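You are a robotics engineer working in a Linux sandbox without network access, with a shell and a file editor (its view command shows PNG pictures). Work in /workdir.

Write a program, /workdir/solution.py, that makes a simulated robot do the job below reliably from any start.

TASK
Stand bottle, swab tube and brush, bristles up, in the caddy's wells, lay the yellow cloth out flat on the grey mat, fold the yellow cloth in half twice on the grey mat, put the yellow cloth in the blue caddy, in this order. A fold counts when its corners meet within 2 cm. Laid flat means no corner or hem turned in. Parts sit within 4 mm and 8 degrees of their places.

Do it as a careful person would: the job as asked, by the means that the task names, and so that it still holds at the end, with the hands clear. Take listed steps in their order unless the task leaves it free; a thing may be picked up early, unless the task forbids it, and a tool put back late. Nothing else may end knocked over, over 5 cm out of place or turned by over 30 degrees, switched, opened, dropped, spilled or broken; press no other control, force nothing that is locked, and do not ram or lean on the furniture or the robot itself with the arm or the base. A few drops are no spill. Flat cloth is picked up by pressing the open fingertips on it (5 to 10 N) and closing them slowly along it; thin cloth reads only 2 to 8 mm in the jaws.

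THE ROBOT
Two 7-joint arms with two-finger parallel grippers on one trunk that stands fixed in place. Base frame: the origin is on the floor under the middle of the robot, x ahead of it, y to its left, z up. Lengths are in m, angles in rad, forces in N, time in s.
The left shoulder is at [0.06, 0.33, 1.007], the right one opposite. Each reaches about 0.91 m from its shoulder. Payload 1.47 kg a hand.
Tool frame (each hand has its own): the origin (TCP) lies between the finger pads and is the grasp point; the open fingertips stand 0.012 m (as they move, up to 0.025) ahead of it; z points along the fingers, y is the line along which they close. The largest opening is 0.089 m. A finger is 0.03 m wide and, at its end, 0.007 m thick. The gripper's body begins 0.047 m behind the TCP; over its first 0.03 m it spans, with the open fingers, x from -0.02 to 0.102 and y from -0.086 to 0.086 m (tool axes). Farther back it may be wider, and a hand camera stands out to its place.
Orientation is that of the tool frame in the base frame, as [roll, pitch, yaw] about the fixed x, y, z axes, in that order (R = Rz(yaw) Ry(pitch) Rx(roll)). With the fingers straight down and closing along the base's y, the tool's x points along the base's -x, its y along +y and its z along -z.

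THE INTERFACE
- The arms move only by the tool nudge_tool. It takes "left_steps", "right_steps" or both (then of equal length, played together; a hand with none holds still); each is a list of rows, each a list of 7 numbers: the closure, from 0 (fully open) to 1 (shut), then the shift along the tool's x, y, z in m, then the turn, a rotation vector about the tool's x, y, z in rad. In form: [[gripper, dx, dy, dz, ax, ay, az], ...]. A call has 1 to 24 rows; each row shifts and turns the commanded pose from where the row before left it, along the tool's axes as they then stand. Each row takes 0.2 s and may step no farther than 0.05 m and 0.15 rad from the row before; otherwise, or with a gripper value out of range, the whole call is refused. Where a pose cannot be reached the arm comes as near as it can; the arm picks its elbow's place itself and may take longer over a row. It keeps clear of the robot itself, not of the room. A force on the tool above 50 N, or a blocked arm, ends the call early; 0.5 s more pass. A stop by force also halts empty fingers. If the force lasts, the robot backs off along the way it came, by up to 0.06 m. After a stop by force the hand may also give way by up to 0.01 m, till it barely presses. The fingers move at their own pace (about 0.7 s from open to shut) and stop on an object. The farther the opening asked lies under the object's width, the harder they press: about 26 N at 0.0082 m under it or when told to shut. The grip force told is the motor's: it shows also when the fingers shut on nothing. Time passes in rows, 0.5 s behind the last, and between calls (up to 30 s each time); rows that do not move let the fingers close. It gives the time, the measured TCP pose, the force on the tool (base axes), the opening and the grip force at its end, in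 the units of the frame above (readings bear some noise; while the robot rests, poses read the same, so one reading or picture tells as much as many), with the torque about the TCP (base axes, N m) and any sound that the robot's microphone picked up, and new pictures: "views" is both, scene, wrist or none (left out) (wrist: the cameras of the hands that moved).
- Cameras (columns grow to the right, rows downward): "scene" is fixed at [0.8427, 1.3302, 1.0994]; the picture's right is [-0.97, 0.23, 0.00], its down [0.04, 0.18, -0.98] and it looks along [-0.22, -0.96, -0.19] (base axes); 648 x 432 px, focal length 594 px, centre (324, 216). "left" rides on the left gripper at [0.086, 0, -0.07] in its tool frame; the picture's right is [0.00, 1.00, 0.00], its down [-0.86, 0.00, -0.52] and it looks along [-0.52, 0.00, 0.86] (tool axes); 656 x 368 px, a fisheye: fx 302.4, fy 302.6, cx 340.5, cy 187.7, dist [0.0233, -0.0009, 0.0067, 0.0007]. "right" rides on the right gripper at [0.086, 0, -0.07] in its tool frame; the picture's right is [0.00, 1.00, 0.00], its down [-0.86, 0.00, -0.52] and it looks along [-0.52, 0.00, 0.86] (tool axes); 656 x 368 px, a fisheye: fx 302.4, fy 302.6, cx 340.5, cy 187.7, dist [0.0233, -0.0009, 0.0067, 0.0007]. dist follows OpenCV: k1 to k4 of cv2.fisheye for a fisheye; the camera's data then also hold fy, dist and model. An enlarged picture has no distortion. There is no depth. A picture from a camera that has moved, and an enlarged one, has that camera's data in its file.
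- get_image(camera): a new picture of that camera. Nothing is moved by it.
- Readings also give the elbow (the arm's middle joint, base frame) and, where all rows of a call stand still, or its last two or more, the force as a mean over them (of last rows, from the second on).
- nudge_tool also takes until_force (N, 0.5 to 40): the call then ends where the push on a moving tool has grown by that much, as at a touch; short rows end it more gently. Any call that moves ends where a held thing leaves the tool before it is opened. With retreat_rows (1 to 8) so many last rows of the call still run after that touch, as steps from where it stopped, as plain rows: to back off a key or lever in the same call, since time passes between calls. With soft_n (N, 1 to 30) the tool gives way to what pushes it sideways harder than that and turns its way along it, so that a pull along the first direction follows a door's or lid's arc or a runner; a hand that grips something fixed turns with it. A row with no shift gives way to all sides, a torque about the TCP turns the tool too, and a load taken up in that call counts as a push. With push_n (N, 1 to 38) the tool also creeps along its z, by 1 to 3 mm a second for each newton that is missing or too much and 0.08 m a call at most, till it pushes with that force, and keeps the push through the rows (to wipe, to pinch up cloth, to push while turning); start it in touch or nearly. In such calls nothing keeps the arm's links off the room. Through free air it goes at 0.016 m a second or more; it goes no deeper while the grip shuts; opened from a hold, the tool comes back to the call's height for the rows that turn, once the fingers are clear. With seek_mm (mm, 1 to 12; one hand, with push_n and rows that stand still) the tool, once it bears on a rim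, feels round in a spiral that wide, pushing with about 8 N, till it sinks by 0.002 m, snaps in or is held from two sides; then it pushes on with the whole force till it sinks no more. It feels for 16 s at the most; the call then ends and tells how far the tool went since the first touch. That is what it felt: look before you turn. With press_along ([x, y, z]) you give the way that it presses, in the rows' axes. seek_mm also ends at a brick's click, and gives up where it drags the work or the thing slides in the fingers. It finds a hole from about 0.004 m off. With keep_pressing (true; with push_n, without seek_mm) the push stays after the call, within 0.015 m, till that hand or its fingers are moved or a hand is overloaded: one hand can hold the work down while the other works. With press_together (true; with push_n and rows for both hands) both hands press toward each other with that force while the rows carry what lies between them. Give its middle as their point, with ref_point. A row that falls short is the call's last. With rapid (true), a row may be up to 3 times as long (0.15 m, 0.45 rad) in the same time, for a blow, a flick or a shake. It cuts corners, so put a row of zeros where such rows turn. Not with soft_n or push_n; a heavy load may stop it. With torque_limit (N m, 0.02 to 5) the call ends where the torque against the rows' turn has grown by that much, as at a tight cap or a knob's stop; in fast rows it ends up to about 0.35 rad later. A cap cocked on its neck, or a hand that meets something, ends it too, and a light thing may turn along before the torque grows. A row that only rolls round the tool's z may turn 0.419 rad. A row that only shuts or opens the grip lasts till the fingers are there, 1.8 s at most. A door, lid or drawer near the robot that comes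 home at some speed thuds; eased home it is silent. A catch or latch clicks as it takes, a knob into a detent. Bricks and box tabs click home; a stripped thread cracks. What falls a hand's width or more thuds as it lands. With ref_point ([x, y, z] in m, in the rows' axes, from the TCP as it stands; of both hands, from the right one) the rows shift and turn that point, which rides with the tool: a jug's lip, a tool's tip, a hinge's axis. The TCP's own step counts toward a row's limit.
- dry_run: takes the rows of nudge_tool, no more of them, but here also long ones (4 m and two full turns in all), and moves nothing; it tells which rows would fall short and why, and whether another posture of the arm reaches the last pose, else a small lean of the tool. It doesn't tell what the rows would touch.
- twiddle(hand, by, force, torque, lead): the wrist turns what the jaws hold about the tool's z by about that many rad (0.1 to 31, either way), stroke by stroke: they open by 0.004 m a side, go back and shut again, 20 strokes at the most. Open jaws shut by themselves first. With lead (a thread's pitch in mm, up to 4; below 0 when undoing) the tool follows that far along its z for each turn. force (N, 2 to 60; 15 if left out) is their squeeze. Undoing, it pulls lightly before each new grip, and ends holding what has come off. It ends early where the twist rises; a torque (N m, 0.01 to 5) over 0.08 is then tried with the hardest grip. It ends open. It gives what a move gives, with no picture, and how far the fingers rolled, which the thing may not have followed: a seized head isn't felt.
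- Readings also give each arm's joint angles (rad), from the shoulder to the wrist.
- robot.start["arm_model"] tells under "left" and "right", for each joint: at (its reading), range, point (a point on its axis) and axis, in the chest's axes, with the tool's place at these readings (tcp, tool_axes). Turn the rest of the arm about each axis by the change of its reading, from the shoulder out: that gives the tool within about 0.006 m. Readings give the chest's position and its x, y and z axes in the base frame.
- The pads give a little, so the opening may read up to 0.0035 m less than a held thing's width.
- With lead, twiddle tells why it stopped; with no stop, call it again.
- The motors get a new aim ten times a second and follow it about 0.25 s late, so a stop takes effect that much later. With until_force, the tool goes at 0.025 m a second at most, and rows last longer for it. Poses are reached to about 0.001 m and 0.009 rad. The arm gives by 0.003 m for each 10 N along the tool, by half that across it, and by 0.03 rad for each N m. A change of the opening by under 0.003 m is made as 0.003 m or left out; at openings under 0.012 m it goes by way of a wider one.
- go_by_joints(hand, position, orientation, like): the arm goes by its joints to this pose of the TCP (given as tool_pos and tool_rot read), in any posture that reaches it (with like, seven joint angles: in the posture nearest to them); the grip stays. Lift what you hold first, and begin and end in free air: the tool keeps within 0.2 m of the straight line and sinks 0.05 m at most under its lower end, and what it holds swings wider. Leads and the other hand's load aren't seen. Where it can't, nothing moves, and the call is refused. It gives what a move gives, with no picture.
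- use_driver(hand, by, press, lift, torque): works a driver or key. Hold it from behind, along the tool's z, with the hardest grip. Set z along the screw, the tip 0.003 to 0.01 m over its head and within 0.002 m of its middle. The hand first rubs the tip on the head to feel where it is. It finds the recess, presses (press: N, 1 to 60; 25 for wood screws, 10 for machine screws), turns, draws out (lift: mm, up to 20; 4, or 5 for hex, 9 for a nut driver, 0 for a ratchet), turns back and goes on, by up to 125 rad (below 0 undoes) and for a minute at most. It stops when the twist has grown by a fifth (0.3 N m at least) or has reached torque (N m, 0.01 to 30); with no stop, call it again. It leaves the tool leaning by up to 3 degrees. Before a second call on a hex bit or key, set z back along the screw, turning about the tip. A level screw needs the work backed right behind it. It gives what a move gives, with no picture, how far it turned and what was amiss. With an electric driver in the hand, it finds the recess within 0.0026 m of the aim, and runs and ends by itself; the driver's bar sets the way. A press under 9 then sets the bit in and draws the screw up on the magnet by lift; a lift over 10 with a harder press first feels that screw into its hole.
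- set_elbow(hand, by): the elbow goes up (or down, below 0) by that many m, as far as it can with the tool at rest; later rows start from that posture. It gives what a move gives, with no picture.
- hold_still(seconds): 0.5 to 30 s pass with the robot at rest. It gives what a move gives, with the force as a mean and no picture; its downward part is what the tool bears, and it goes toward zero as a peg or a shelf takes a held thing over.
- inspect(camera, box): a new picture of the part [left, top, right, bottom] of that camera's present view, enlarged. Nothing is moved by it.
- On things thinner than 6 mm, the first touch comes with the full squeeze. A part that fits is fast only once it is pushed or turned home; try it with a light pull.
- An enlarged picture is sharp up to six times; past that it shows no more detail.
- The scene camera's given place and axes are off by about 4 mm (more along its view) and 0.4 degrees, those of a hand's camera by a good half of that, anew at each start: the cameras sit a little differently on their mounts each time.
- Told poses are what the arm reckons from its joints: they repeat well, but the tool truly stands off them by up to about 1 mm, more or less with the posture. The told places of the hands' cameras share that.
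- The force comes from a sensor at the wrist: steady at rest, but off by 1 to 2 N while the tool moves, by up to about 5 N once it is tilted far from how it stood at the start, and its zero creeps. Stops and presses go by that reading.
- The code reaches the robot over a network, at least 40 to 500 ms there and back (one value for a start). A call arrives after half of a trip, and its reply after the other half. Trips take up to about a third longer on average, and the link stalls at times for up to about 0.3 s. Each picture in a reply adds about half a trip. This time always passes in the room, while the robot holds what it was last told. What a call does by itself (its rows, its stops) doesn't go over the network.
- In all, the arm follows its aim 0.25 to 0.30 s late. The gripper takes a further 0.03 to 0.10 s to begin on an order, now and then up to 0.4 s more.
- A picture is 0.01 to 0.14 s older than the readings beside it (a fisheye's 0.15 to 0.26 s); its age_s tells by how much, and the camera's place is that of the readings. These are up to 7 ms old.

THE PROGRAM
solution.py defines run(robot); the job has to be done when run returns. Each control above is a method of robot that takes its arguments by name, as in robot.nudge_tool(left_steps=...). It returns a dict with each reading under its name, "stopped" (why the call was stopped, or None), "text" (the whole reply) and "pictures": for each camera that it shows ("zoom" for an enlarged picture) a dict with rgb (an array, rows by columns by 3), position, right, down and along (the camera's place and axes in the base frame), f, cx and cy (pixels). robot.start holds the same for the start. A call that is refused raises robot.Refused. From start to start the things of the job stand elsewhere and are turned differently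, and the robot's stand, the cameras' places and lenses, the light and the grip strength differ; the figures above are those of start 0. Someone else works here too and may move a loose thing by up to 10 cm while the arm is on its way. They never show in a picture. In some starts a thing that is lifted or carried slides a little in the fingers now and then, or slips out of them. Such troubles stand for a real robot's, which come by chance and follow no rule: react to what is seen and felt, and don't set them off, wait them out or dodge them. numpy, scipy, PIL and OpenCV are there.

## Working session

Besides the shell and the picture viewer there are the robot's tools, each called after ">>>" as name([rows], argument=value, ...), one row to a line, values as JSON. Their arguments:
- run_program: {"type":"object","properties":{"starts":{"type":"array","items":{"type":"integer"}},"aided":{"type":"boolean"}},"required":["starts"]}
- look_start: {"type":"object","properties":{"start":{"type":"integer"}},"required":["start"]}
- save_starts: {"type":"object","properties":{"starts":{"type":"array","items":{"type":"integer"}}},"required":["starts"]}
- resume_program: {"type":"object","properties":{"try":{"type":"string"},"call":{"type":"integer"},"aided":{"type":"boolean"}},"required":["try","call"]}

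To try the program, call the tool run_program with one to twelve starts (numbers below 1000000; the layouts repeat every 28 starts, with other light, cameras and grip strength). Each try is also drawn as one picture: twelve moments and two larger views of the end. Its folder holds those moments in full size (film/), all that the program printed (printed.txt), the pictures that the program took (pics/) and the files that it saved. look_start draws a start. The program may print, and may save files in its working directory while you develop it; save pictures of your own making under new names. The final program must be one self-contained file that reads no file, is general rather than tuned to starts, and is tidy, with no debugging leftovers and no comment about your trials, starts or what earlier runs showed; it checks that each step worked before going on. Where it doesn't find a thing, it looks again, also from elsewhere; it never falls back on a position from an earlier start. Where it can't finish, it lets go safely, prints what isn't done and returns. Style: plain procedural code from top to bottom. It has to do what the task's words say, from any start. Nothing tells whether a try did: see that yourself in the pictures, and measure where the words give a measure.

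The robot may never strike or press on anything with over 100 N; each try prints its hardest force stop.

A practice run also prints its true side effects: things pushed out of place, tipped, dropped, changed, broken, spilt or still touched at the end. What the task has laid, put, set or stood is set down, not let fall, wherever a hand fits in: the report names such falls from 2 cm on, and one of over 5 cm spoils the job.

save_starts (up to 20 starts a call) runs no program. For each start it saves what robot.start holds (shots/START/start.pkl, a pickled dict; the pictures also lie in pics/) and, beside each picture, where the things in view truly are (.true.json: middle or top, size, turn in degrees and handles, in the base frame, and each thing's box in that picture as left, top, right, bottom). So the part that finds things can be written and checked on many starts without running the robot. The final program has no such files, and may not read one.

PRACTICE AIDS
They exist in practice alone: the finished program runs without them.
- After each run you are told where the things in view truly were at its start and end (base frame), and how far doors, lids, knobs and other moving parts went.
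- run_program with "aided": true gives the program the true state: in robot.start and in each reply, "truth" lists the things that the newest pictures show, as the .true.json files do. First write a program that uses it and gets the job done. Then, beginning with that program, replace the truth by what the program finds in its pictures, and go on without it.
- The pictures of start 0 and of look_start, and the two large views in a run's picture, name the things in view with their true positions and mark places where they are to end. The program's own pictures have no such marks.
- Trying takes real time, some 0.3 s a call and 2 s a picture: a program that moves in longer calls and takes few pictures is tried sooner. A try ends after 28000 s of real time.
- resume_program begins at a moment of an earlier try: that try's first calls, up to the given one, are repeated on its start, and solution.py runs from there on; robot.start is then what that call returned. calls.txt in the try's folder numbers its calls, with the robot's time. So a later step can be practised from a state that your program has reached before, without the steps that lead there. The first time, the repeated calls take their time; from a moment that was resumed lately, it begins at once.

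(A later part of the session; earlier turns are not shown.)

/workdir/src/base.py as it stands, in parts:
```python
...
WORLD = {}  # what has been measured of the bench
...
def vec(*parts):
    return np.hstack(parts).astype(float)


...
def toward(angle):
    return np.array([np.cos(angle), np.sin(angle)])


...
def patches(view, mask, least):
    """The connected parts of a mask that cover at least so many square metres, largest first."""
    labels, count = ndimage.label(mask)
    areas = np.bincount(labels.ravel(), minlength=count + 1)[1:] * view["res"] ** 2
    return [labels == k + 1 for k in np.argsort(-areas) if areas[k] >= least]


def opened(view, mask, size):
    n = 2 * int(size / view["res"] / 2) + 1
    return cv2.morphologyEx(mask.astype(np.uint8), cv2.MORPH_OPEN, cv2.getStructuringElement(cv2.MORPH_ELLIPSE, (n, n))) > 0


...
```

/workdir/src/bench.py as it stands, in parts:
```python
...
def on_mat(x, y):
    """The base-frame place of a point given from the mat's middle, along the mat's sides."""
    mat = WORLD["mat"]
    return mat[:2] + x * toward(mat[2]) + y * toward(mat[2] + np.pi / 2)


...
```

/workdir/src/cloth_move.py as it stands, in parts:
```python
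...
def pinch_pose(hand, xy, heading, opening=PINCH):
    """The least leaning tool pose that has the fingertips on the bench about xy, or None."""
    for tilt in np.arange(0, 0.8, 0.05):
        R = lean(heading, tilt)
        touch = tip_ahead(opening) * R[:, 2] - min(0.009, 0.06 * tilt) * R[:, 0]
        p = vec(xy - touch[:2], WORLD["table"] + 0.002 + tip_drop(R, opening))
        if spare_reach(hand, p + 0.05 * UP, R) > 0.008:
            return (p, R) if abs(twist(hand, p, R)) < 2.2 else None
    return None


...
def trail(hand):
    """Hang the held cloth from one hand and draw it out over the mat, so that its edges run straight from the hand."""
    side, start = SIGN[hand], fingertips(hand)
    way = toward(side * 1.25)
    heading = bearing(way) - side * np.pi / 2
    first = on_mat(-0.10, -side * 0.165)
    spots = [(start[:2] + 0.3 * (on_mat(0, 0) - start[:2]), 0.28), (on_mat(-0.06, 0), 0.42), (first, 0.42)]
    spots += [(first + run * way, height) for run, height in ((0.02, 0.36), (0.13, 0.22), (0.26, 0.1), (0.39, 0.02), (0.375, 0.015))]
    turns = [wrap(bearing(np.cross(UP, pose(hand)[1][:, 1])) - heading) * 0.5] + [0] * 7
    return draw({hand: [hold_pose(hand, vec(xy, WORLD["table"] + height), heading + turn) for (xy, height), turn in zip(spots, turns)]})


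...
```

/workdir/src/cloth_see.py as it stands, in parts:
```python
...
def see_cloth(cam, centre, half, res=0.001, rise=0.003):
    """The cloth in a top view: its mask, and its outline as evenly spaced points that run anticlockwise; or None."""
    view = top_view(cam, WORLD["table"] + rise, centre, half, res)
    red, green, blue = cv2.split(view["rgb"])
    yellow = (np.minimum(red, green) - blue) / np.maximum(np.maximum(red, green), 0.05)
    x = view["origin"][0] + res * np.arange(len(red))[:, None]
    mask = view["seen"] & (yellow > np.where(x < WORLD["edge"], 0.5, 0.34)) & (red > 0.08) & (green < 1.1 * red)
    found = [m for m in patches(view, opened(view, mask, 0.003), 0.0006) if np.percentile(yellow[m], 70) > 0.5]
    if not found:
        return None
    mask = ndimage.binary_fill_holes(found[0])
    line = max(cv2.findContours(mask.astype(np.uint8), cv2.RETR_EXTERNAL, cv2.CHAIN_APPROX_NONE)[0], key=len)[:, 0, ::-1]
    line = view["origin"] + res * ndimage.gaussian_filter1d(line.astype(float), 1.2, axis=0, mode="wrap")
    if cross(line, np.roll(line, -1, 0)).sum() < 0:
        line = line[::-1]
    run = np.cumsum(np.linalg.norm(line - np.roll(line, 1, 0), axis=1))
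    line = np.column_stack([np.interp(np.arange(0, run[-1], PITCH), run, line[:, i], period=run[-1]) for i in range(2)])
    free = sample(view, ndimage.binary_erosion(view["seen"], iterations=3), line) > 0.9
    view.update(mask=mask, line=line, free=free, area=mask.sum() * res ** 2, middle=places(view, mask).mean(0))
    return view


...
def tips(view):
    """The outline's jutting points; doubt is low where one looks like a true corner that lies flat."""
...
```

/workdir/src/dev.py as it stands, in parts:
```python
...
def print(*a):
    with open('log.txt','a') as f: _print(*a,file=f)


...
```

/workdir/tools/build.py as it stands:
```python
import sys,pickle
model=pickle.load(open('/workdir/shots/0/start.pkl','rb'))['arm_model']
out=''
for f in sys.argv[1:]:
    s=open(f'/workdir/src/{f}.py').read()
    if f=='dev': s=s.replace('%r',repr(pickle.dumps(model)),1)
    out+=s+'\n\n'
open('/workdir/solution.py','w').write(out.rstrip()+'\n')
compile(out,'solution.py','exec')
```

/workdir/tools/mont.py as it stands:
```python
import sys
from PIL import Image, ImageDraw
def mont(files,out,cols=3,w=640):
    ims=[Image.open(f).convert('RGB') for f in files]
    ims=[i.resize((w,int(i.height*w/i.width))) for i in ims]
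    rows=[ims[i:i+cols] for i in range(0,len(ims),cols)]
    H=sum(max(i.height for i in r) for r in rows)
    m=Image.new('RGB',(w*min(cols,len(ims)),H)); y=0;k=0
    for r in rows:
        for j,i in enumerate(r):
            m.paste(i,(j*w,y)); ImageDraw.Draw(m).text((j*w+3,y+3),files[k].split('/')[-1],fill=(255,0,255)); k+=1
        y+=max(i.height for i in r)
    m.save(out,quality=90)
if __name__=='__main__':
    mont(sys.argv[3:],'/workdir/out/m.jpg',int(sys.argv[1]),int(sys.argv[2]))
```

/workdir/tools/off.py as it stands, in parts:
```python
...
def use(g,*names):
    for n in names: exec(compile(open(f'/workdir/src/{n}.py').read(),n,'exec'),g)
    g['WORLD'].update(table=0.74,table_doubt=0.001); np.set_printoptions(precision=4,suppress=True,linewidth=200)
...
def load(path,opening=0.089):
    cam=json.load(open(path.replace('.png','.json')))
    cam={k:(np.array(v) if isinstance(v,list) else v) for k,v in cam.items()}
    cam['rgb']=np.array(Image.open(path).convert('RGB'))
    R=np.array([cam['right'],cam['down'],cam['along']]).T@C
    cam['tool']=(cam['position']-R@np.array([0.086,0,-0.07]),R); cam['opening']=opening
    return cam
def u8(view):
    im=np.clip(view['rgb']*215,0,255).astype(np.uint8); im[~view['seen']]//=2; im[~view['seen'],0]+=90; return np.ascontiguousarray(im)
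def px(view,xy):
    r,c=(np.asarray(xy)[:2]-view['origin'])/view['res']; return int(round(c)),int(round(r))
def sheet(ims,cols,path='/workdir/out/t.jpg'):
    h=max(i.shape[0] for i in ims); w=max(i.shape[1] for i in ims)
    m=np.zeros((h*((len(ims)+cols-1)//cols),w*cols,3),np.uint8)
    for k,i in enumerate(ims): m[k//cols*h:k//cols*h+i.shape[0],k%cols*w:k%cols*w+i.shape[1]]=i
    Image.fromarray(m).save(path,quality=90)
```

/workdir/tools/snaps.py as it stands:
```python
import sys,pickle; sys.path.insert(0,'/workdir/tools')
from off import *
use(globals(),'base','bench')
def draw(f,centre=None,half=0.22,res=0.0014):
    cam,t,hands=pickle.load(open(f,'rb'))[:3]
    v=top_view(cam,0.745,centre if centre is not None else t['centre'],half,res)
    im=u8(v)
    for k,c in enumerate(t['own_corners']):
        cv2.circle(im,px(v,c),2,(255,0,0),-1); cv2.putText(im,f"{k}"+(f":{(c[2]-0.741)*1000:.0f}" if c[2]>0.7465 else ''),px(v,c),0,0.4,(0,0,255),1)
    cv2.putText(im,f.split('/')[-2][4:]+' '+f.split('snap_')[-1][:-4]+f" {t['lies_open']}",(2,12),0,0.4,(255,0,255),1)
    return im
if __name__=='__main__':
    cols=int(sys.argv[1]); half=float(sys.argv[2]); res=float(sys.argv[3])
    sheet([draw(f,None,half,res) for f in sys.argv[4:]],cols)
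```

>>> run_program(starts=[1,3,9,12,22,24], aided=true)

```text
start 1: the program crashed; ended at 12 s after 6 calls; force stops 0; side effects: none; picture: runs/022_start1/film.png
truly, at the start (base frame, m): flux cleaner bottle middle [0.534, 0.335, 0.79], turned 116.0 degrees; swab tube middle [0.517, 0.615, 0.784], turned 92.0 degrees; flux brush middle [0.568, 0.497, 0.747], turned 179.0 degrees; yellow cloth middle [0.766, 0.458, 0.759], its own corners [[0.808, 0.498, 0.741], [0.788, 0.351, 0.741], [0.794, 0.365, 0.743], [0.644, 0.544, 0.741]], 33% lying open; grey mat top [0.71, 0.13, 0.742], turned -90.0 degrees; blue caddy top [0.647, -0.19, 0.744], turned -90.0 degrees; blue caddy middle [0.675, -0.19, 0.76], turned -90.0 degrees
truly, at the end (base frame, m): flux cleaner bottle middle [0.534, 0.335, 0.79], turned 116.0 degrees; swab tube middle [0.517, 0.615, 0.784], turned 92.0 degrees; flux brush middle [0.568, 0.497, 0.747], turned 179.0 degrees; yellow cloth middle [0.766, 0.458, 0.759], its own corners [[0.808, 0.498, 0.741], [0.788, 0.351, 0.741], [0.794, 0.365, 0.743], [0.644, 0.544, 0.741]], 33% lying open; grey mat top [0.71, 0.13, 0.742], turned -90.0 degrees; blue caddy top [0.647, -0.19, 0.744], turned -90.0 degrees; blue caddy middle [0.675, -0.19, 0.76], turned -90.0 degrees
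Traceback (most recent call last):
  File "solution.py", line 767, in run
    if not pinch({'left':g}): return
           ~~~~~^^^^^^^^^^^^
  File "solution.py", line 631, in pinch
    for hand, (p, R) in poses.items():
              ^^^^^^
TypeError: cannot unpack non-iterable NoneType object

start 3: the program ran to its end; ended at 89 s after 30 calls; force stops 0; side effects: kit cloth is still touched; picture: runs/022_start3/film.png
truly, at the start (base frame, m): flux cleaner bottle middle [0.563, 0.304, 0.79], turned -87.0 degrees; swab tube middle [0.536, 0.381, 0.784], turned -85.0 degrees; flux brush middle [0.551, 0.483, 0.747], turned 177.0 degrees; yellow cloth middle [0.779, 0.399, 0.758], its own corners [[0.813, 0.425, 0.741], [0.849, 0.359, 0.76], [0.834, 0.333, 0.768], [0.655, 0.467, 0.741]], 29% lying open; grey mat top [0.71, 0.08, 0.742], turned -90.0 degrees; blue caddy top [0.647, -0.24, 0.744], turned -90.0 degrees; blue caddy middle [0.675, -0.24, 0.76], turned -90.0 degrees
truly, at the end (base frame, m): flux cleaner bottle middle [0.563, 0.304, 0.79], turned -87.0 degrees; swab tube middle [0.536, 0.381, 0.784], turned -85.0 degrees; flux brush middle [0.551, 0.483, 0.747], turned 177.0 degrees; yellow cloth middle [0.687, 0.124, 0.749], its own corners [[0.707, 0.043, 0.745], [0.657, -0.072, 0.747], [0.507, 0.168, 0.741], [0.743, 0.28, 0.741]], 71% lying open; grey mat top [0.71, 0.08, 0.742], turned -90.0 degrees; blue caddy top [0.647, -0.24, 0.744], turned -90.0 degrees; blue caddy middle [0.675, -0.24, 0.76], turned -90.0 degrees

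start 9: the program ran to its end; ended at 89 s after 30 calls; force stops 0; side effects: kit cloth is still touched; picture: runs/022_start9/film.png
truly, at the start (base frame, m): flux cleaner bottle middle [0.569, 0.391, 0.79], turned -27.0 degrees; swab tube middle [0.647, 0.572, 0.784], turned 139.0 degrees; flux brush middle [0.547, 0.562, 0.747], turned 166.0 degrees; yellow cloth middle [0.757, 0.437, 0.757], its own corners [[0.787, 0.457, 0.741], [0.84, 0.391, 0.741], [0.821, 0.367, 0.744], [0.612, 0.475, 0.741]], 32% lying open; grey mat top [0.71, 0.13, 0.742], turned -90.0 degrees; blue caddy top [0.647, -0.19, 0.744], turned -90.0 degrees
truly, at the end (base frame, m): flux cleaner bottle middle [0.569, 0.391, 0.79], turned -27.0 degrees; swab tube middle [0.647, 0.572, 0.784], turned 139.0 degrees; flux brush middle [0.547, 0.562, 0.747], turned 166.0 degrees; yellow cloth middle [0.695, 0.164, 0.754], its own corners [[0.661, 0.133, 0.743], [0.708, -0.007, 0.743], [0.618, 0.194, 0.743], [0.735, 0.323, 0.746]], 49% lying open; grey mat top [0.71, 0.13, 0.742], turned -90.0 degrees; blue caddy top [0.647, -0.19, 0.744], turned -90.0 degrees; blue caddy middle [0.675, -0.19, 0.76], turned -90.0 degrees

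start 12: the program ran to its end; ended at 50 s after 24 calls; force stops 0; side effects: kit cloth is still touched; picture: runs/022_start12/film.png
truly, at the start (base frame, m): flux cleaner bottle middle [0.53, 0.317, 0.79], turned 17.0 degrees; swab tube middle [0.594, 0.556, 0.784], turned 33.0 degrees; flux brush middle [0.556, 0.453, 0.747], turned 169.0 degrees; yellow cloth middle [0.773, 0.393, 0.757], its own corners [[0.794, 0.423, 0.741], [0.851, 0.365, 0.741], [0.825, 0.318, 0.752], [0.646, 0.465, 0.741]], 31% lying open; grey mat top [0.71, 0.08, 0.742], turned -90.0 degrees; blue caddy top [0.647, -0.24, 0.744], turned -90.0 degrees
truly, at the end (base frame, m): flux cleaner bottle middle [0.53, 0.317, 0.79], turned 17.0 degrees; swab tube middle [0.594, 0.556, 0.784], turned 33.0 degrees; flux brush middle [0.556, 0.453, 0.747], turned 169.0 degrees; yellow cloth middle [0.692, 0.111, 0.752], its own corners [[0.704, 0.027, 0.743], [0.66, -0.051, 0.746], [0.537, 0.112, 0.743], [0.738, 0.274, 0.747]], 52% lying open; grey mat top [0.71, 0.08, 0.742], turned -90.0 degrees; blue caddy top [0.647, -0.24, 0.744], turned -90.0 degrees; blue caddy middle [0.675, -0.24, 0.76], turned -90.0 degrees

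start 22: the program ran to its end; ended at 89 s after 30 calls; force stops 0; side effects: kit cloth is still touched; picture: runs/022_start22/film.png
truly, at the start (base frame, m): flux cleaner bottle middle [0.509, 0.312, 0.79], turned 45.0 degrees; swab tube middle [0.691, 0.524, 0.784], turned 52.0 degrees; flux brush middle [0.538, 0.463, 0.747], turned 176.0 degrees; yellow cloth middle [0.779, 0.403, 0.757], its own corners [[0.805, 0.424, 0.741], [0.87, 0.33, 0.741], [0.835, 0.332, 0.75], [0.646, 0.465, 0.741]], 33% lying open; grey mat top [0.71, 0.08, 0.742], turned -90.0 degrees; blue caddy top [0.647, -0.24, 0.744], turned -90.0 degrees
truly, at the end (base frame, m): flux cleaner bottle middle [0.509, 0.312, 0.79], turned 45.0 degrees; swab tube middle [0.691, 0.524, 0.784], turned 52.0 degrees; flux brush middle [0.538, 0.463, 0.747], turned 176.0 degrees; yellow cloth middle [0.681, 0.117, 0.75], its own corners [[0.664, 0.099, 0.749], [0.668, -0.08, 0.749], [0.509, 0.141, 0.741], [0.734, 0.282, 0.741]], 68% lying open; grey mat top [0.71, 0.08, 0.742], turned -90.0 degrees; blue caddy top [0.647, -0.24, 0.744], turned -90.0 degrees; blue caddy middle [0.675, -0.24, 0.76], turned -90.0 degrees

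start 24: the program ran to its end; ended at 87 s after 30 calls; force stops 0; side effects: kit cloth is still touched; picture: runs/022_start24/film.png
truly, at the start (base frame, m): flux cleaner bottle middle [0.565, 0.314, 0.79], turned -106.0 degrees; swab tube middle [0.511, 0.212, 0.784], turned -12.0 degrees; flux brush middle [0.533, 0.47, 0.747], turned -174.0 degrees; yellow cloth middle [0.753, 0.368, 0.757], its own corners [[0.784, 0.403, 0.742], [0.826, 0.334, 0.758], [0.806, 0.304, 0.763], [0.622, 0.431, 0.741]], 32% lying open; grey mat top [0.71, 0.08, 0.742], turned -90.0 degrees; blue caddy top [0.647, -0.24, 0.744], turned -90.0 degrees
truly, at the end (base frame, m): flux cleaner bottle middle [0.565, 0.314, 0.79], turned -106.0 degrees; swab tube middle [0.511, 0.212, 0.784], turned -12.0 degrees; flux brush middle [0.533, 0.47, 0.747], turned -174.0 degrees; yellow cloth middle [0.689, 0.117, 0.75], its own corners [[0.694, 0.061, 0.745], [0.688, -0.074, 0.749], [0.507, 0.143, 0.741], [0.733, 0.281, 0.741]], 70% lying open; grey mat top [0.71, 0.08, 0.742], turned -90.0 degrees; blue caddy top [0.647, -0.24, 0.744], turned -90.0 degrees; blue caddy middle [0.675, -0.24, 0.76], turned -90.0 degrees
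```

```bash
cd /workdir; python3 tools/snaps.py 6 0.22 0.0016 runs/022_*/snap_k*.pkl runs/022_*/snap_z.pkl; cat runs/022_start1/log.txt | grep -v park| cut -c1-260
```

```text
    a own [[0.808,0.498,0.741],[0.788,0.351,0.741],[0.794,0.365,0.743],[0.644,0.544,0.741]] open 0.33 top 0.796 
hover left [0.6528 0.543 ] [ 0.541 -0.841] [] [-0.045, 0.756, -0.368, 1.442, 0.295, 0.998, 0.082]Traceback (most recent call last):
  File "/workdir/tools/snaps.py", line 14, in <module>
    sheet([draw(f,None,half,res) for f in sys.argv[4:]],cols)
           ~~~~^^^^^^^^^^^^^^^^^
  File "/workdir/tools/snaps.py", line 5, in draw
    cam,t,hands=pickle.load(open(f,'rb'))[:3]
                            ~~~~^^^^^^^^
FileNotFoundError: [Errno 2] No such file or directory: 'runs/022_*/snap_z.pkl'
```

View /workdir/out/t.jpg

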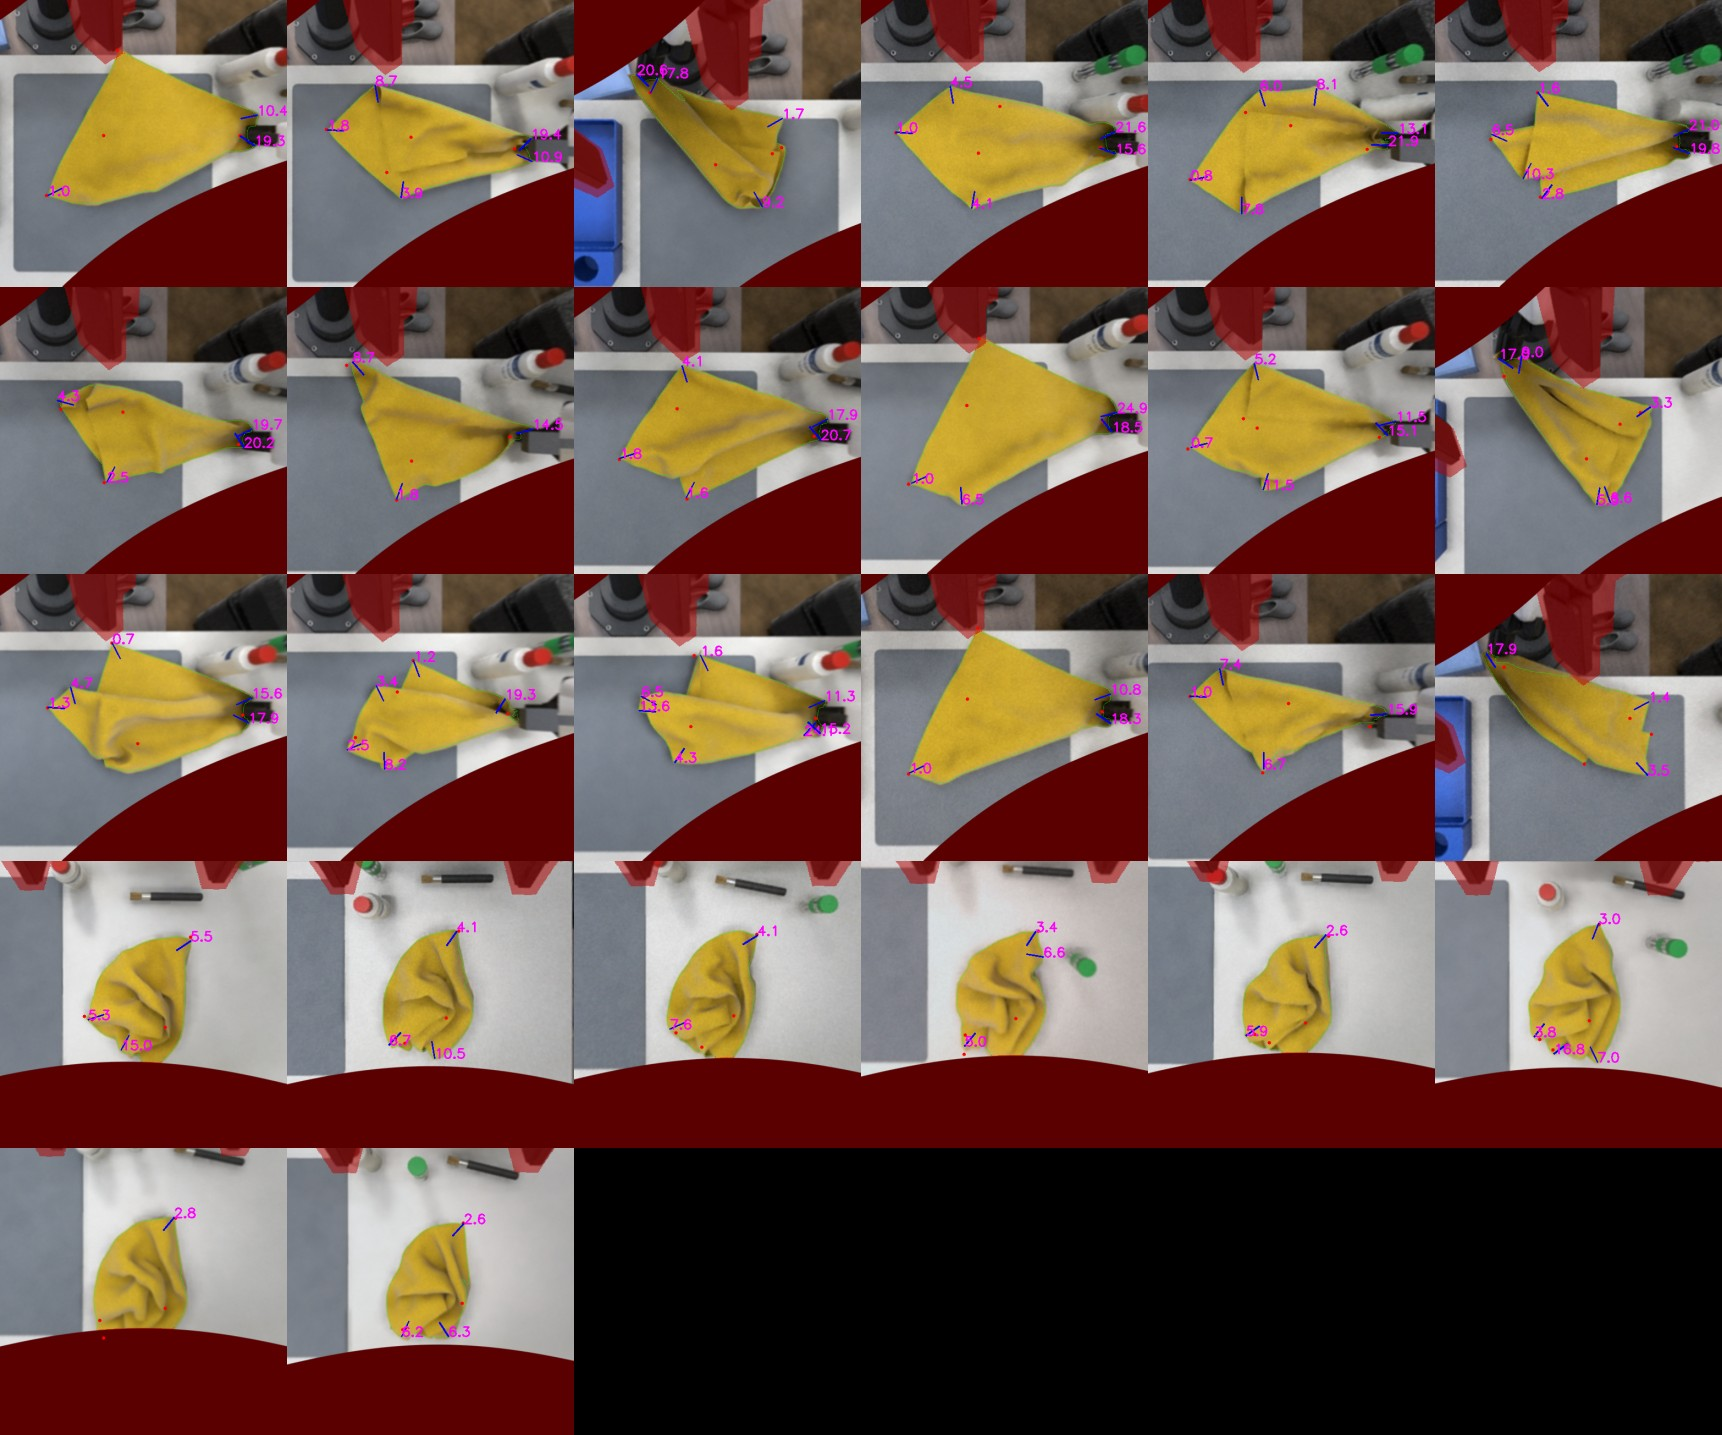

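```bash
cd /workdir; python3 tools/snaps.py 7 0.22 0.002 runs/022_*/snap_k*.pkl; for s in 3 12; do cat runs/022_start$s/log.txt | grep -v "park\|^    \[\["| cut -c1-330; done; python3 tools/mont.py 3 500 runs/022_start1/pics/00[4-9]_left.png runs/022_start12/pics/02*_right.png
```

```text
    a own [[0.813,0.425,0.741],[0.849,0.359,0.76],[0.834,0.333,0.768],[0.655,0.467,0.741]] open 0.29 top 0.785 
hover left [0.6537 0.4602] [ 0.7686 -0.6397] [(array([0.6559, 0.4647]), array([ 0.6591, -0.752 ]), np.float64(6.2))] [0.096, 0.702, -0.372, 1.538, 0.29, 0.956, 0.513]
[26.6] pinched stop= | l p=[0.672  0.4514 0.7693] w=0.0027 gf=6.0 F=[0.0, -0.1, 0.0]
[42.4] drawn stop= | l p=[0.7295 0.2706 0.779 ] w=0.0027 gf=5.1 F=[0.0, -0.1, 0.0] | r p=[ 0.4998 -0.3598  0.9998] w=0.0889 gf=0.1 F=[0.1, 0.0, 0.2]
    k0 own [[0.713,0.04,0.744],[0.675,-0.064,0.746],[0.518,0.154,0.741],[0.742,0.281,0.741]] open 0.65 top 0.777 
[(0.338, np.float64(0.6), array([ 0.6742, -0.063 ])), (0.046, np.float64(7.4), array([0.7757, 0.277 ])), (0.026, np.float64(17.2), array([0.7139, 0.2919])), (0.24, np.float64(0.7), array([0.5191, 0.1547]))]
[61.8] drawn stop= | l p=[0.7282 0.2707 0.7796] w=0.0027 gf=6.0 F=[0.2, 0.0, 0.2] | r p=[ 0.5006 -0.3591  0.9999] w=0.0889 gf=0.0 F=[0.0, -0.1, 0.3]
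    k1 own [[0.698,0.043,0.748],[0.656,-0.07,0.747],[0.508,0.169,0.741],[0.741,0.281,0.741]] open 0.7 top 0.776 
[(0.241, np.float64(0.9), array([0.5098, 0.1679])), (0.347, np.float64(0.6), array([ 0.6547, -0.0684])), (0.046, np.float64(8.2), array([0.7744, 0.2762])), (0.026, np.float64(18.7), array([0.7132, 0.2916]))]
[82.2] drawn stop= | l p=[0.7287 0.2707 0.7793] w=0.0027 gf=5.9 F=[0.3, 0.0, 0.0] | r p=[ 0.5007 -0.3587  0.9985] w=0.0889 gf=0.1 F=[0.3, 0.0, 0.3]
    k2 own [[0.707,0.043,0.745],[0.657,-0.072,0.747],[0.507,0.168,0.741],[0.743,0.279,0.741]] open 0.71 top 0.779 
[(0.242, np.float64(0.8), array([0.5095, 0.1674])), (0.349, np.float64(0.5), array([ 0.6565, -0.0711])), (0.047, np.float64(7.5), array([0.7752, 0.274 ])), (0.027, np.float64(18.0), array([0.7124, 0.2918]))]
    a own [[0.794,0.423,0.741],[0.851,0.365,0.741],[0.825,0.318,0.752],[0.646,0.465,0.741]] open 0.31 top 0.79 
hover left [0.6486 0.465 ] [ 0.5118 -0.8591] [(array([0.6488, 0.4653]), array([ 0.4759, -0.8795]), np.float64(6.0))] [0.094, 0.672, -0.365, 1.585, 0.279, 0.939, 0.173]
[20.0] pinched stop= | l p=[0.6594 0.448  0.7683] w=0.0024 gf=27.7 F=[0.1, 0.1, -0.1]
[35.5] drawn stop= | l p=[0.7289 0.2704 0.7789] w=0.0024 gf=27.9 F=[-0.1, 0.1, 0.0] | r p=[ 0.5001 -0.3597  0.9997] w=0.0888 gf=0.1 F=[-0.2, -1.2, 0.5]
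    k0 own [[0.704,0.031,0.761],[0.657,-0.051,0.746],[0.537,0.112,0.743],[0.739,0.274,0.747]] open 0.51 top 0.784 
[(0.246, np.float64(0.7), array([0.5392, 0.1132])), (0.292, np.float64(7.0), array([ 0.6332, -0.0054])), (0.324, np.float64(5.9), array([ 0.6598, -0.0463])), (0.253, np.float64(1.9), array([0.7634, 0.0193])), (0.036, np.float64(12.0), array([0.7648, 0.2698])), (0.022, np.float64(12.8), array([0.7162, 0.2887]))]
hover right [0.7634 0.0193] [-0.766   0.6429] [(array([0.7551, 0.014 ]), array([-0.7395,  0.6732]), np.float64(4.4))] [0.29, 1.201, 0.433, 0.731, -0.323, 0.983, -0.328]
[49.8] pinched stop= | r p=[0.7412 0.0282 0.7729] w=0.0000 gf=22.6 F=[-0.4, -0.2, 0.0]
```

View /workdir/out/t.jpg

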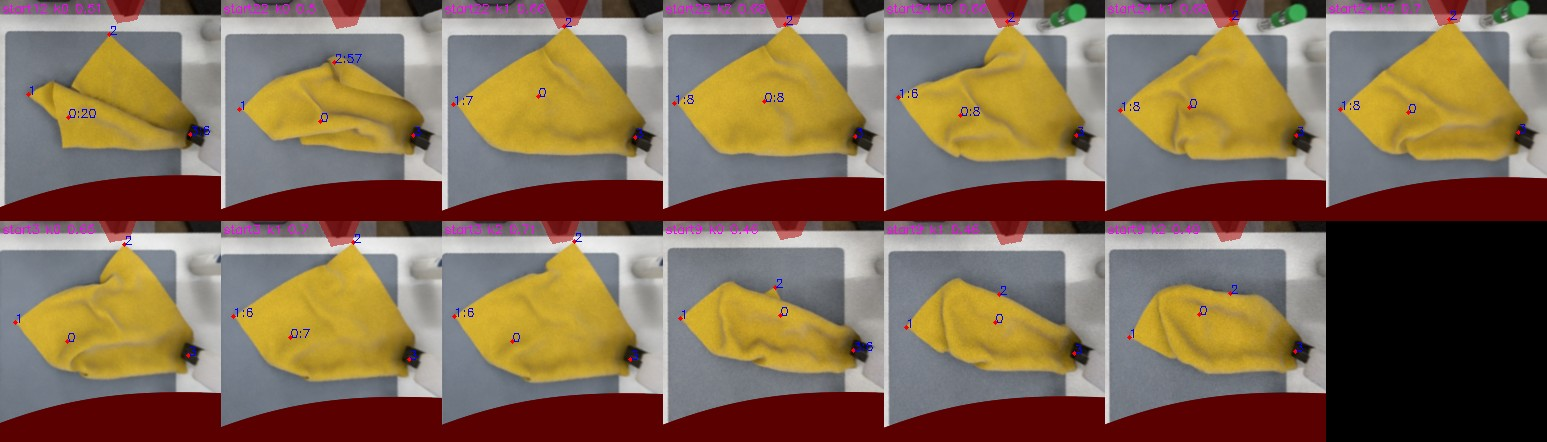

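View /workdir/out/m.jpg

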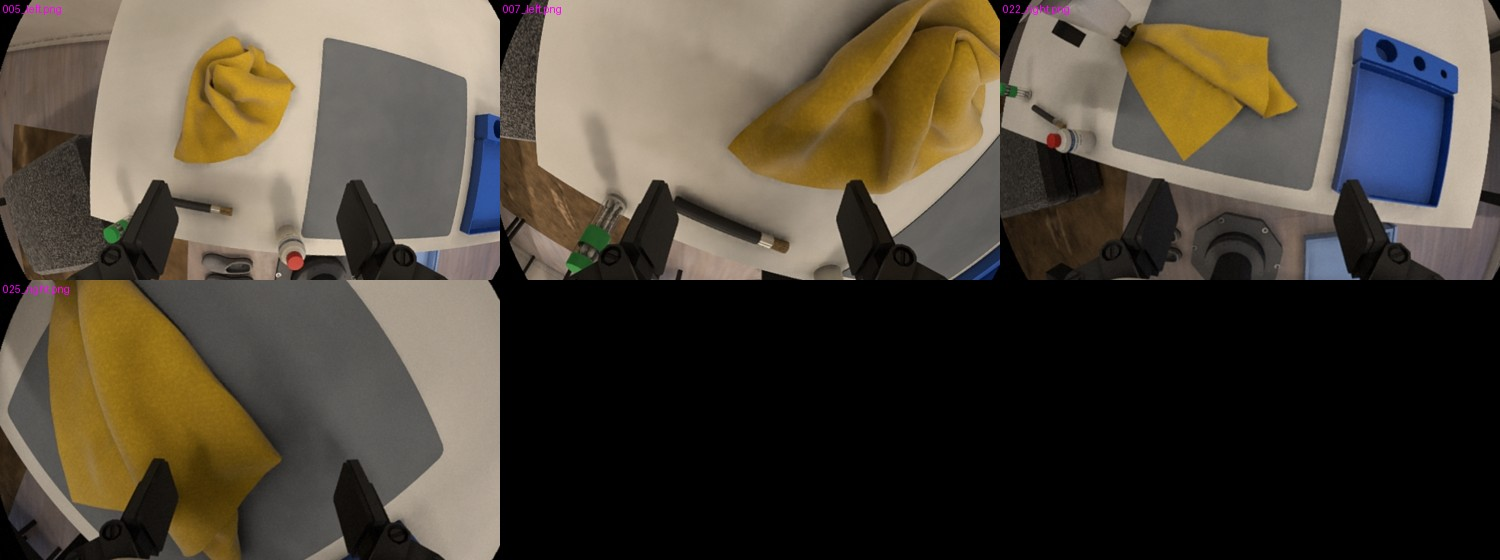

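```bash
cd /workdir; cat > out/a.py <<'E'
import sys,pickle; sys.path.insert(0,'tools')
from off import *
use(globals(),'base','bench','cloth_see'); WORLD['edge']=0.495
ims=[]
for f,c in [('runs/022_start1/pics/007_left.png',(0.6528,0.543)),('runs/022_start3/pics/007_left.png',(0.6537,0.4602)),('runs/022_start12/pics/007_left.png',(0.6486,0.465)),('runs/022_start12/pics/025_right.png',(0.7634,0.0193))]:
    v=see_cloth(load(f),vec(c),0.1,0.0006)
    im=u8(v)
    for p,f in zip(v['line'],v['free']): cv2.circle(im,px(v,p),0,(0,255,0) if f else (255,0,0),-1)
    cv2.circle(im,px(v,c),3,(255,0,0),-1)
    for c in tips(v):
        print(c['at'],c['parts'])
        cv2.line(im,px(v,c['at']),px(v,c['at']+0.03*c['inward']),(0,0,255),2)
    ims.append(im)
sheet(ims,4)
E
python3 out/a.py
```

```text
[0.6427 0.5025] [3.8828 0.7197 2.4372 1.0223]
[0.6557 0.4645] [1.2405 1.5007 1.8325 1.6154]
[0.6431 0.4381] [1.0686 1.7503 2.2486 2.442 ]
[0.6488 0.4653] [1.0722 0.     0.9273 3.9665]
[0.7553 0.0145] [1.413  0.     0.3936 2.6248]
```

View /workdir/out/t.jpg

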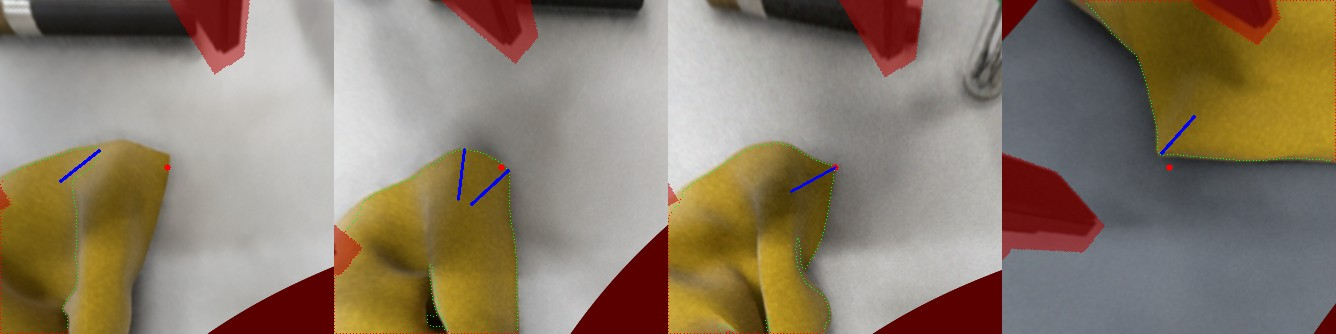

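```bash
cd /workdir; python3 - <<'E'
s=open('src/cloth_see.py').read()
s=s.replace("""    found = [m for m in patches(view, opened(view, mask, 0.003), 0.0006)""","""    mask |= ~opened(view, ~mask, 0.014) & view["seen"] & (yellow > 0.12)  # the sheen on a crest is pale
    found = [m for m in patches(view, opened(view, mask, 0.003), 0.0006)""")
open('src/cloth_see.py','w').write(s)
s=open('src/cloth_move.py').read()
s=s.replace("< 2.2 else None","< 2.75 else None").replace("toward(side * 1.25)","toward(side * 1.35)").replace("on_mat(-0.10, -side * 0.165)","on_mat(-0.06, -side * 0.175)")
open('src/cloth_move.py','w').write(s)
E
python3 out/a.py; python3 tools/build.py base bench cloth_see cloth_move dev c2
```

```text
[0.6461 0.5438] [0.7966 0.8494 1.4724 2.5001]
[0.656  0.4647] [1.4859 1.3922 1.6195 1.6919]
[0.6432 0.4365] [1.4294 1.617  2.108  2.6206]
[0.6487 0.4653] [1.071 0.    0.927 4.034]
[0.7553 0.0144] [1.4069 0.     0.4035 2.6241]
```

>>> run_program(starts=[1,3,12,22,24], aided=true)

```text
start 1: the program ran to its end; ended at 65 s after 25 calls; force stops 0; side effects: kit cloth is still touched; picture: runs/023_start1/film.png
truly, at the start (base frame, m): flux cleaner bottle middle [0.534, 0.335, 0.79], turned 116.0 degrees; swab tube middle [0.517, 0.615, 0.784], turned 92.0 degrees; flux brush middle [0.568, 0.497, 0.747], turned 179.0 degrees; yellow cloth middle [0.766, 0.458, 0.759], its own corners [[0.808, 0.498, 0.741], [0.788, 0.351, 0.741], [0.794, 0.365, 0.743], [0.644, 0.544, 0.741]], 33% lying open; grey mat top [0.71, 0.13, 0.742], turned -90.0 degrees; blue caddy top [0.647, -0.19, 0.744], turned -90.0 degrees; blue caddy middle [0.675, -0.19, 0.76], turned -90.0 degrees
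truly, at the end (base frame, m): flux cleaner bottle middle [0.534, 0.335, 0.79], turned 116.0 degrees; swab tube middle [0.517, 0.615, 0.784], turned 92.0 degrees; flux brush middle [0.568, 0.497, 0.747], turned 179.0 degrees; yellow cloth middle [0.708, 0.162, 0.75], its own corners [[0.69, 0.115, 0.743], [0.733, -0.033, 0.746], [0.536, 0.159, 0.743], [0.735, 0.327, 0.745]], 64% lying open; grey mat top [0.71, 0.13, 0.742], turned -90.0 degrees; blue caddy top [0.647, -0.19, 0.744], turned -90.0 degrees; blue caddy middle [0.675, -0.19, 0.76], turned -90.0 degrees

start 3: the program ran to its end; ended at 83 s after 31 calls; force stops 0; side effects: kit cloth is still touched; picture: runs/023_start3/film.png
truly, at the start (base frame, m): flux cleaner bottle middle [0.563, 0.304, 0.79], turned -87.0 degrees; swab tube middle [0.536, 0.381, 0.784], turned -85.0 degrees; flux brush middle [0.551, 0.483, 0.747], turned 177.0 degrees; yellow cloth middle [0.779, 0.399, 0.758], its own corners [[0.813, 0.425, 0.741], [0.849, 0.359, 0.76], [0.834, 0.333, 0.768], [0.655, 0.467, 0.741]], 29% lying open; grey mat top [0.71, 0.08, 0.742], turned -90.0 degrees; blue caddy top [0.647, -0.24, 0.744], turned -90.0 degrees; blue caddy middle [0.675, -0.24, 0.76], turned -90.0 degrees
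truly, at the end (base frame, m): flux cleaner bottle middle [0.563, 0.304, 0.79], turned -87.0 degrees; swab tube middle [0.536, 0.381, 0.784], turned -85.0 degrees; flux brush middle [0.551, 0.483, 0.747], turned 177.0 degrees; yellow cloth middle [0.702, 0.12, 0.754], its own corners [[0.77, 0.035, 0.743], [0.649, -0.041, 0.747], [0.614, 0.08, 0.743], [0.749, 0.282, 0.741]], 47% lying open; grey mat top [0.71, 0.08, 0.742], turned -90.0 degrees; blue caddy top [0.647, -0.24, 0.744], turned -90.0 degrees; blue caddy middle [0.675, -0.24, 0.76], turned -90.0 degrees

start 12: the program ran to its end; ended at 75 s after 31 calls; force stops 0; side effects: kit cloth is still touched; picture: runs/023_start12/film.png
truly, at the start (base frame, m): flux cleaner bottle middle [0.53, 0.317, 0.79], turned 17.0 degrees; swab tube middle [0.594, 0.556, 0.784], turned 33.0 degrees; flux brush middle [0.556, 0.453, 0.747], turned 169.0 degrees; yellow cloth middle [0.773, 0.393, 0.757], its own corners [[0.794, 0.423, 0.741], [0.851, 0.365, 0.741], [0.825, 0.318, 0.752], [0.646, 0.465, 0.741]], 31% lying open; grey mat top [0.71, 0.08, 0.742], turned -90.0 degrees; blue caddy top [0.647, -0.24, 0.744], turned -90.0 degrees
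truly, at the end (base frame, m): flux cleaner bottle middle [0.53, 0.317, 0.79], turned 17.0 degrees; swab tube middle [0.594, 0.556, 0.784], turned 33.0 degrees; flux brush middle [0.556, 0.453, 0.747], turned 169.0 degrees; yellow cloth middle [0.68, 0.114, 0.753], its own corners [[0.686, 0.039, 0.743], [0.668, -0.051, 0.749], [0.529, 0.121, 0.743], [0.735, 0.277, 0.746]], 54% lying open; grey mat top [0.71, 0.08, 0.742], turned -90.0 degrees; blue caddy top [0.647, -0.24, 0.744], turned -90.0 degrees; blue caddy middle [0.675, -0.24, 0.76], turned -90.0 degrees

start 22: the program ran to its end; ended at 60 s after 25 calls; force stops 0; side effects: kit cloth is still touched; picture: runs/023_start22/film.png
truly, at the start (base frame, m): flux cleaner bottle middle [0.509, 0.312, 0.79], turned 45.0 degrees; swab tube middle [0.691, 0.524, 0.784], turned 52.0 degrees; flux brush middle [0.538, 0.463, 0.747], turned 176.0 degrees; yellow cloth middle [0.779, 0.403, 0.757], its own corners [[0.805, 0.424, 0.741], [0.87, 0.33, 0.741], [0.835, 0.332, 0.75], [0.646, 0.465, 0.741]], 33% lying open; grey mat top [0.71, 0.08, 0.742], turned -90.0 degrees; blue caddy top [0.647, -0.24, 0.744], turned -90.0 degrees
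truly, at the end (base frame, m): flux cleaner bottle middle [0.509, 0.312, 0.79], turned 45.0 degrees; swab tube middle [0.691, 0.524, 0.784], turned 52.0 degrees; flux brush middle [0.538, 0.463, 0.747], turned 176.0 degrees; yellow cloth middle [0.714, 0.111, 0.749], its own corners [[0.734, 0.038, 0.743], [0.715, -0.082, 0.744], [0.542, 0.102, 0.743], [0.732, 0.281, 0.742]], 68% lying open; grey mat top [0.71, 0.08, 0.742], turned -90.0 degrees; blue caddy top [0.647, -0.24, 0.744], turned -90.0 degrees; blue caddy middle [0.675, -0.24, 0.76], turned -90.0 degrees

start 24: the program ran to its end; ended at 62 s after 26 calls; force stops 0; side effects: kit cloth is still touched; picture: runs/023_start24/film.png
truly, at the start (base frame, m): flux cleaner bottle middle [0.565, 0.314, 0.79], turned -106.0 degrees; swab tube middle [0.511, 0.212, 0.784], turned -12.0 degrees; flux brush middle [0.533, 0.47, 0.747], turned -174.0 degrees; yellow cloth middle [0.753, 0.368, 0.757], its own corners [[0.784, 0.403, 0.742], [0.826, 0.334, 0.758], [0.806, 0.304, 0.763], [0.622, 0.431, 0.741]], 32% lying open; grey mat top [0.71, 0.08, 0.742], turned -90.0 degrees; blue caddy top [0.647, -0.24, 0.744], turned -90.0 degrees
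truly, at the end (base frame, m): flux cleaner bottle middle [0.565, 0.314, 0.79], turned -106.0 degrees; swab tube middle [0.511, 0.212, 0.784], turned -12.0 degrees; flux brush middle [0.533, 0.47, 0.747], turned -174.0 degrees; yellow cloth middle [0.714, 0.194, 0.841], its own corners [[0.713, 0.21, 0.778], [0.721, 0.081, 0.743], [0.676, 0.106, 0.788], [0.699, 0.217, 0.998]], 24% lying open; grey mat top [0.71, 0.08, 0.742], turned -90.0 degrees; blue caddy top [0.647, -0.24, 0.744], turned -90.0 degrees; blue caddy middle [0.675, -0.24, 0.76], turned -90.0 degrees
```

```bash
cd /workdir; python3 tools/snaps.py 5 0.22 0.0014 $(ls runs/023_*/snap_k*.pkl runs/023_*/snap_z.pkl); cat runs/023_start3/log.txt | grep -v park| cut -c1-260
```

```text
    a own [[0.813,0.425,0.741],[0.849,0.359,0.76],[0.834,0.333,0.768],[0.655,0.467,0.741]] open 0.29 top 0.785 
hover left [0.6544 0.4601] [ 0.7638 -0.6454] [(array([0.6554, 0.4641]), array([ 0.6784, -0.7347]), np.float64(6.2))] [0.098, 0.705, -0.372, 1.529, 0.288, 0.962, 0.506]
[26.6] pinched stop= | l p=[0.6705 0.4511 0.7695] w=0.0027 gf=6.5 F=[0.2, -0.1, 0.1]
[42.4] drawn stop= | l p=[0.732  0.2728 0.7806] w=0.0027 gf=5.6 F=[0.1, 0.6, 0.1] | r p=[ 0.5001 -0.3594  1.    ] w=0.0889 gf=0.0 F=[0.3, 0.0, 0.3]
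    [[0.143, 0.932, -0.096, 1.192, 0.096, 1.023, -0.187]] [0.002]
    k0 own [[0.781,0.029,0.749],[0.672,-0.018,0.744],[0.614,0.087,0.743],[0.748,0.282,0.741]] open 0.46 top 0.784 
[(0.224, np.float64(4.9), array([0.6028, 0.0895])), (0.293, np.float64(11.8), array([ 0.6704, -0.0143])), (0.261, np.float64(7.5), array([0.7268, 0.0116])), (0.247, np.float64(6.0), array([0.7802, 0.0303])), (0.042, np.float64(9.0), array([0.7739, 0.278 ])), (
[62.0] drawn stop= | l p=[0.7323 0.2706 0.7797] w=0.0027 gf=5.4 F=[0.3, -0.3, 0.2] | r p=[ 0.5017 -0.36    0.9998] w=0.0889 gf=0.2 F=[0.3, -0.2, 0.2]
    [[0.143, 0.932, -0.082, 1.19, 0.072, 1.021, -0.166]] [0.0]
    k1 own [[0.77,0.035,0.743],[0.649,-0.041,0.746],[0.614,0.078,0.743],[0.749,0.282,0.741]] open 0.46 top 0.783 
[(0.227, np.float64(3.1), array([0.6036, 0.0835])), (0.319, np.float64(8.0), array([ 0.6531, -0.0386])), (0.233, np.float64(5.5), array([0.7937, 0.0465])), (0.044, np.float64(8.9), array([0.7737, 0.2851])), (0.027, np.float64(17.2), array([0.7154, 0.2915]))]
hover right [0.6036 0.0835] [0.9421 0.3352] [(array([0.5984, 0.087 ]), array([0.953, 0.303]), np.float64(3.8))] [0.642, 1.035, -0.003, 0.899, 0.009, 1.208, 1.864]
[83.3] pinched stop=stopped in row 1 (right hand): the held thing left the tool; the comma | r p=[0.6178 0.0941 0.7714] w=0.0000 gf=22.5 F=[0.2, -0.2, 0.3]ls: cannot access 'runs/023_*/snap_z.pkl': No such file or directory
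```

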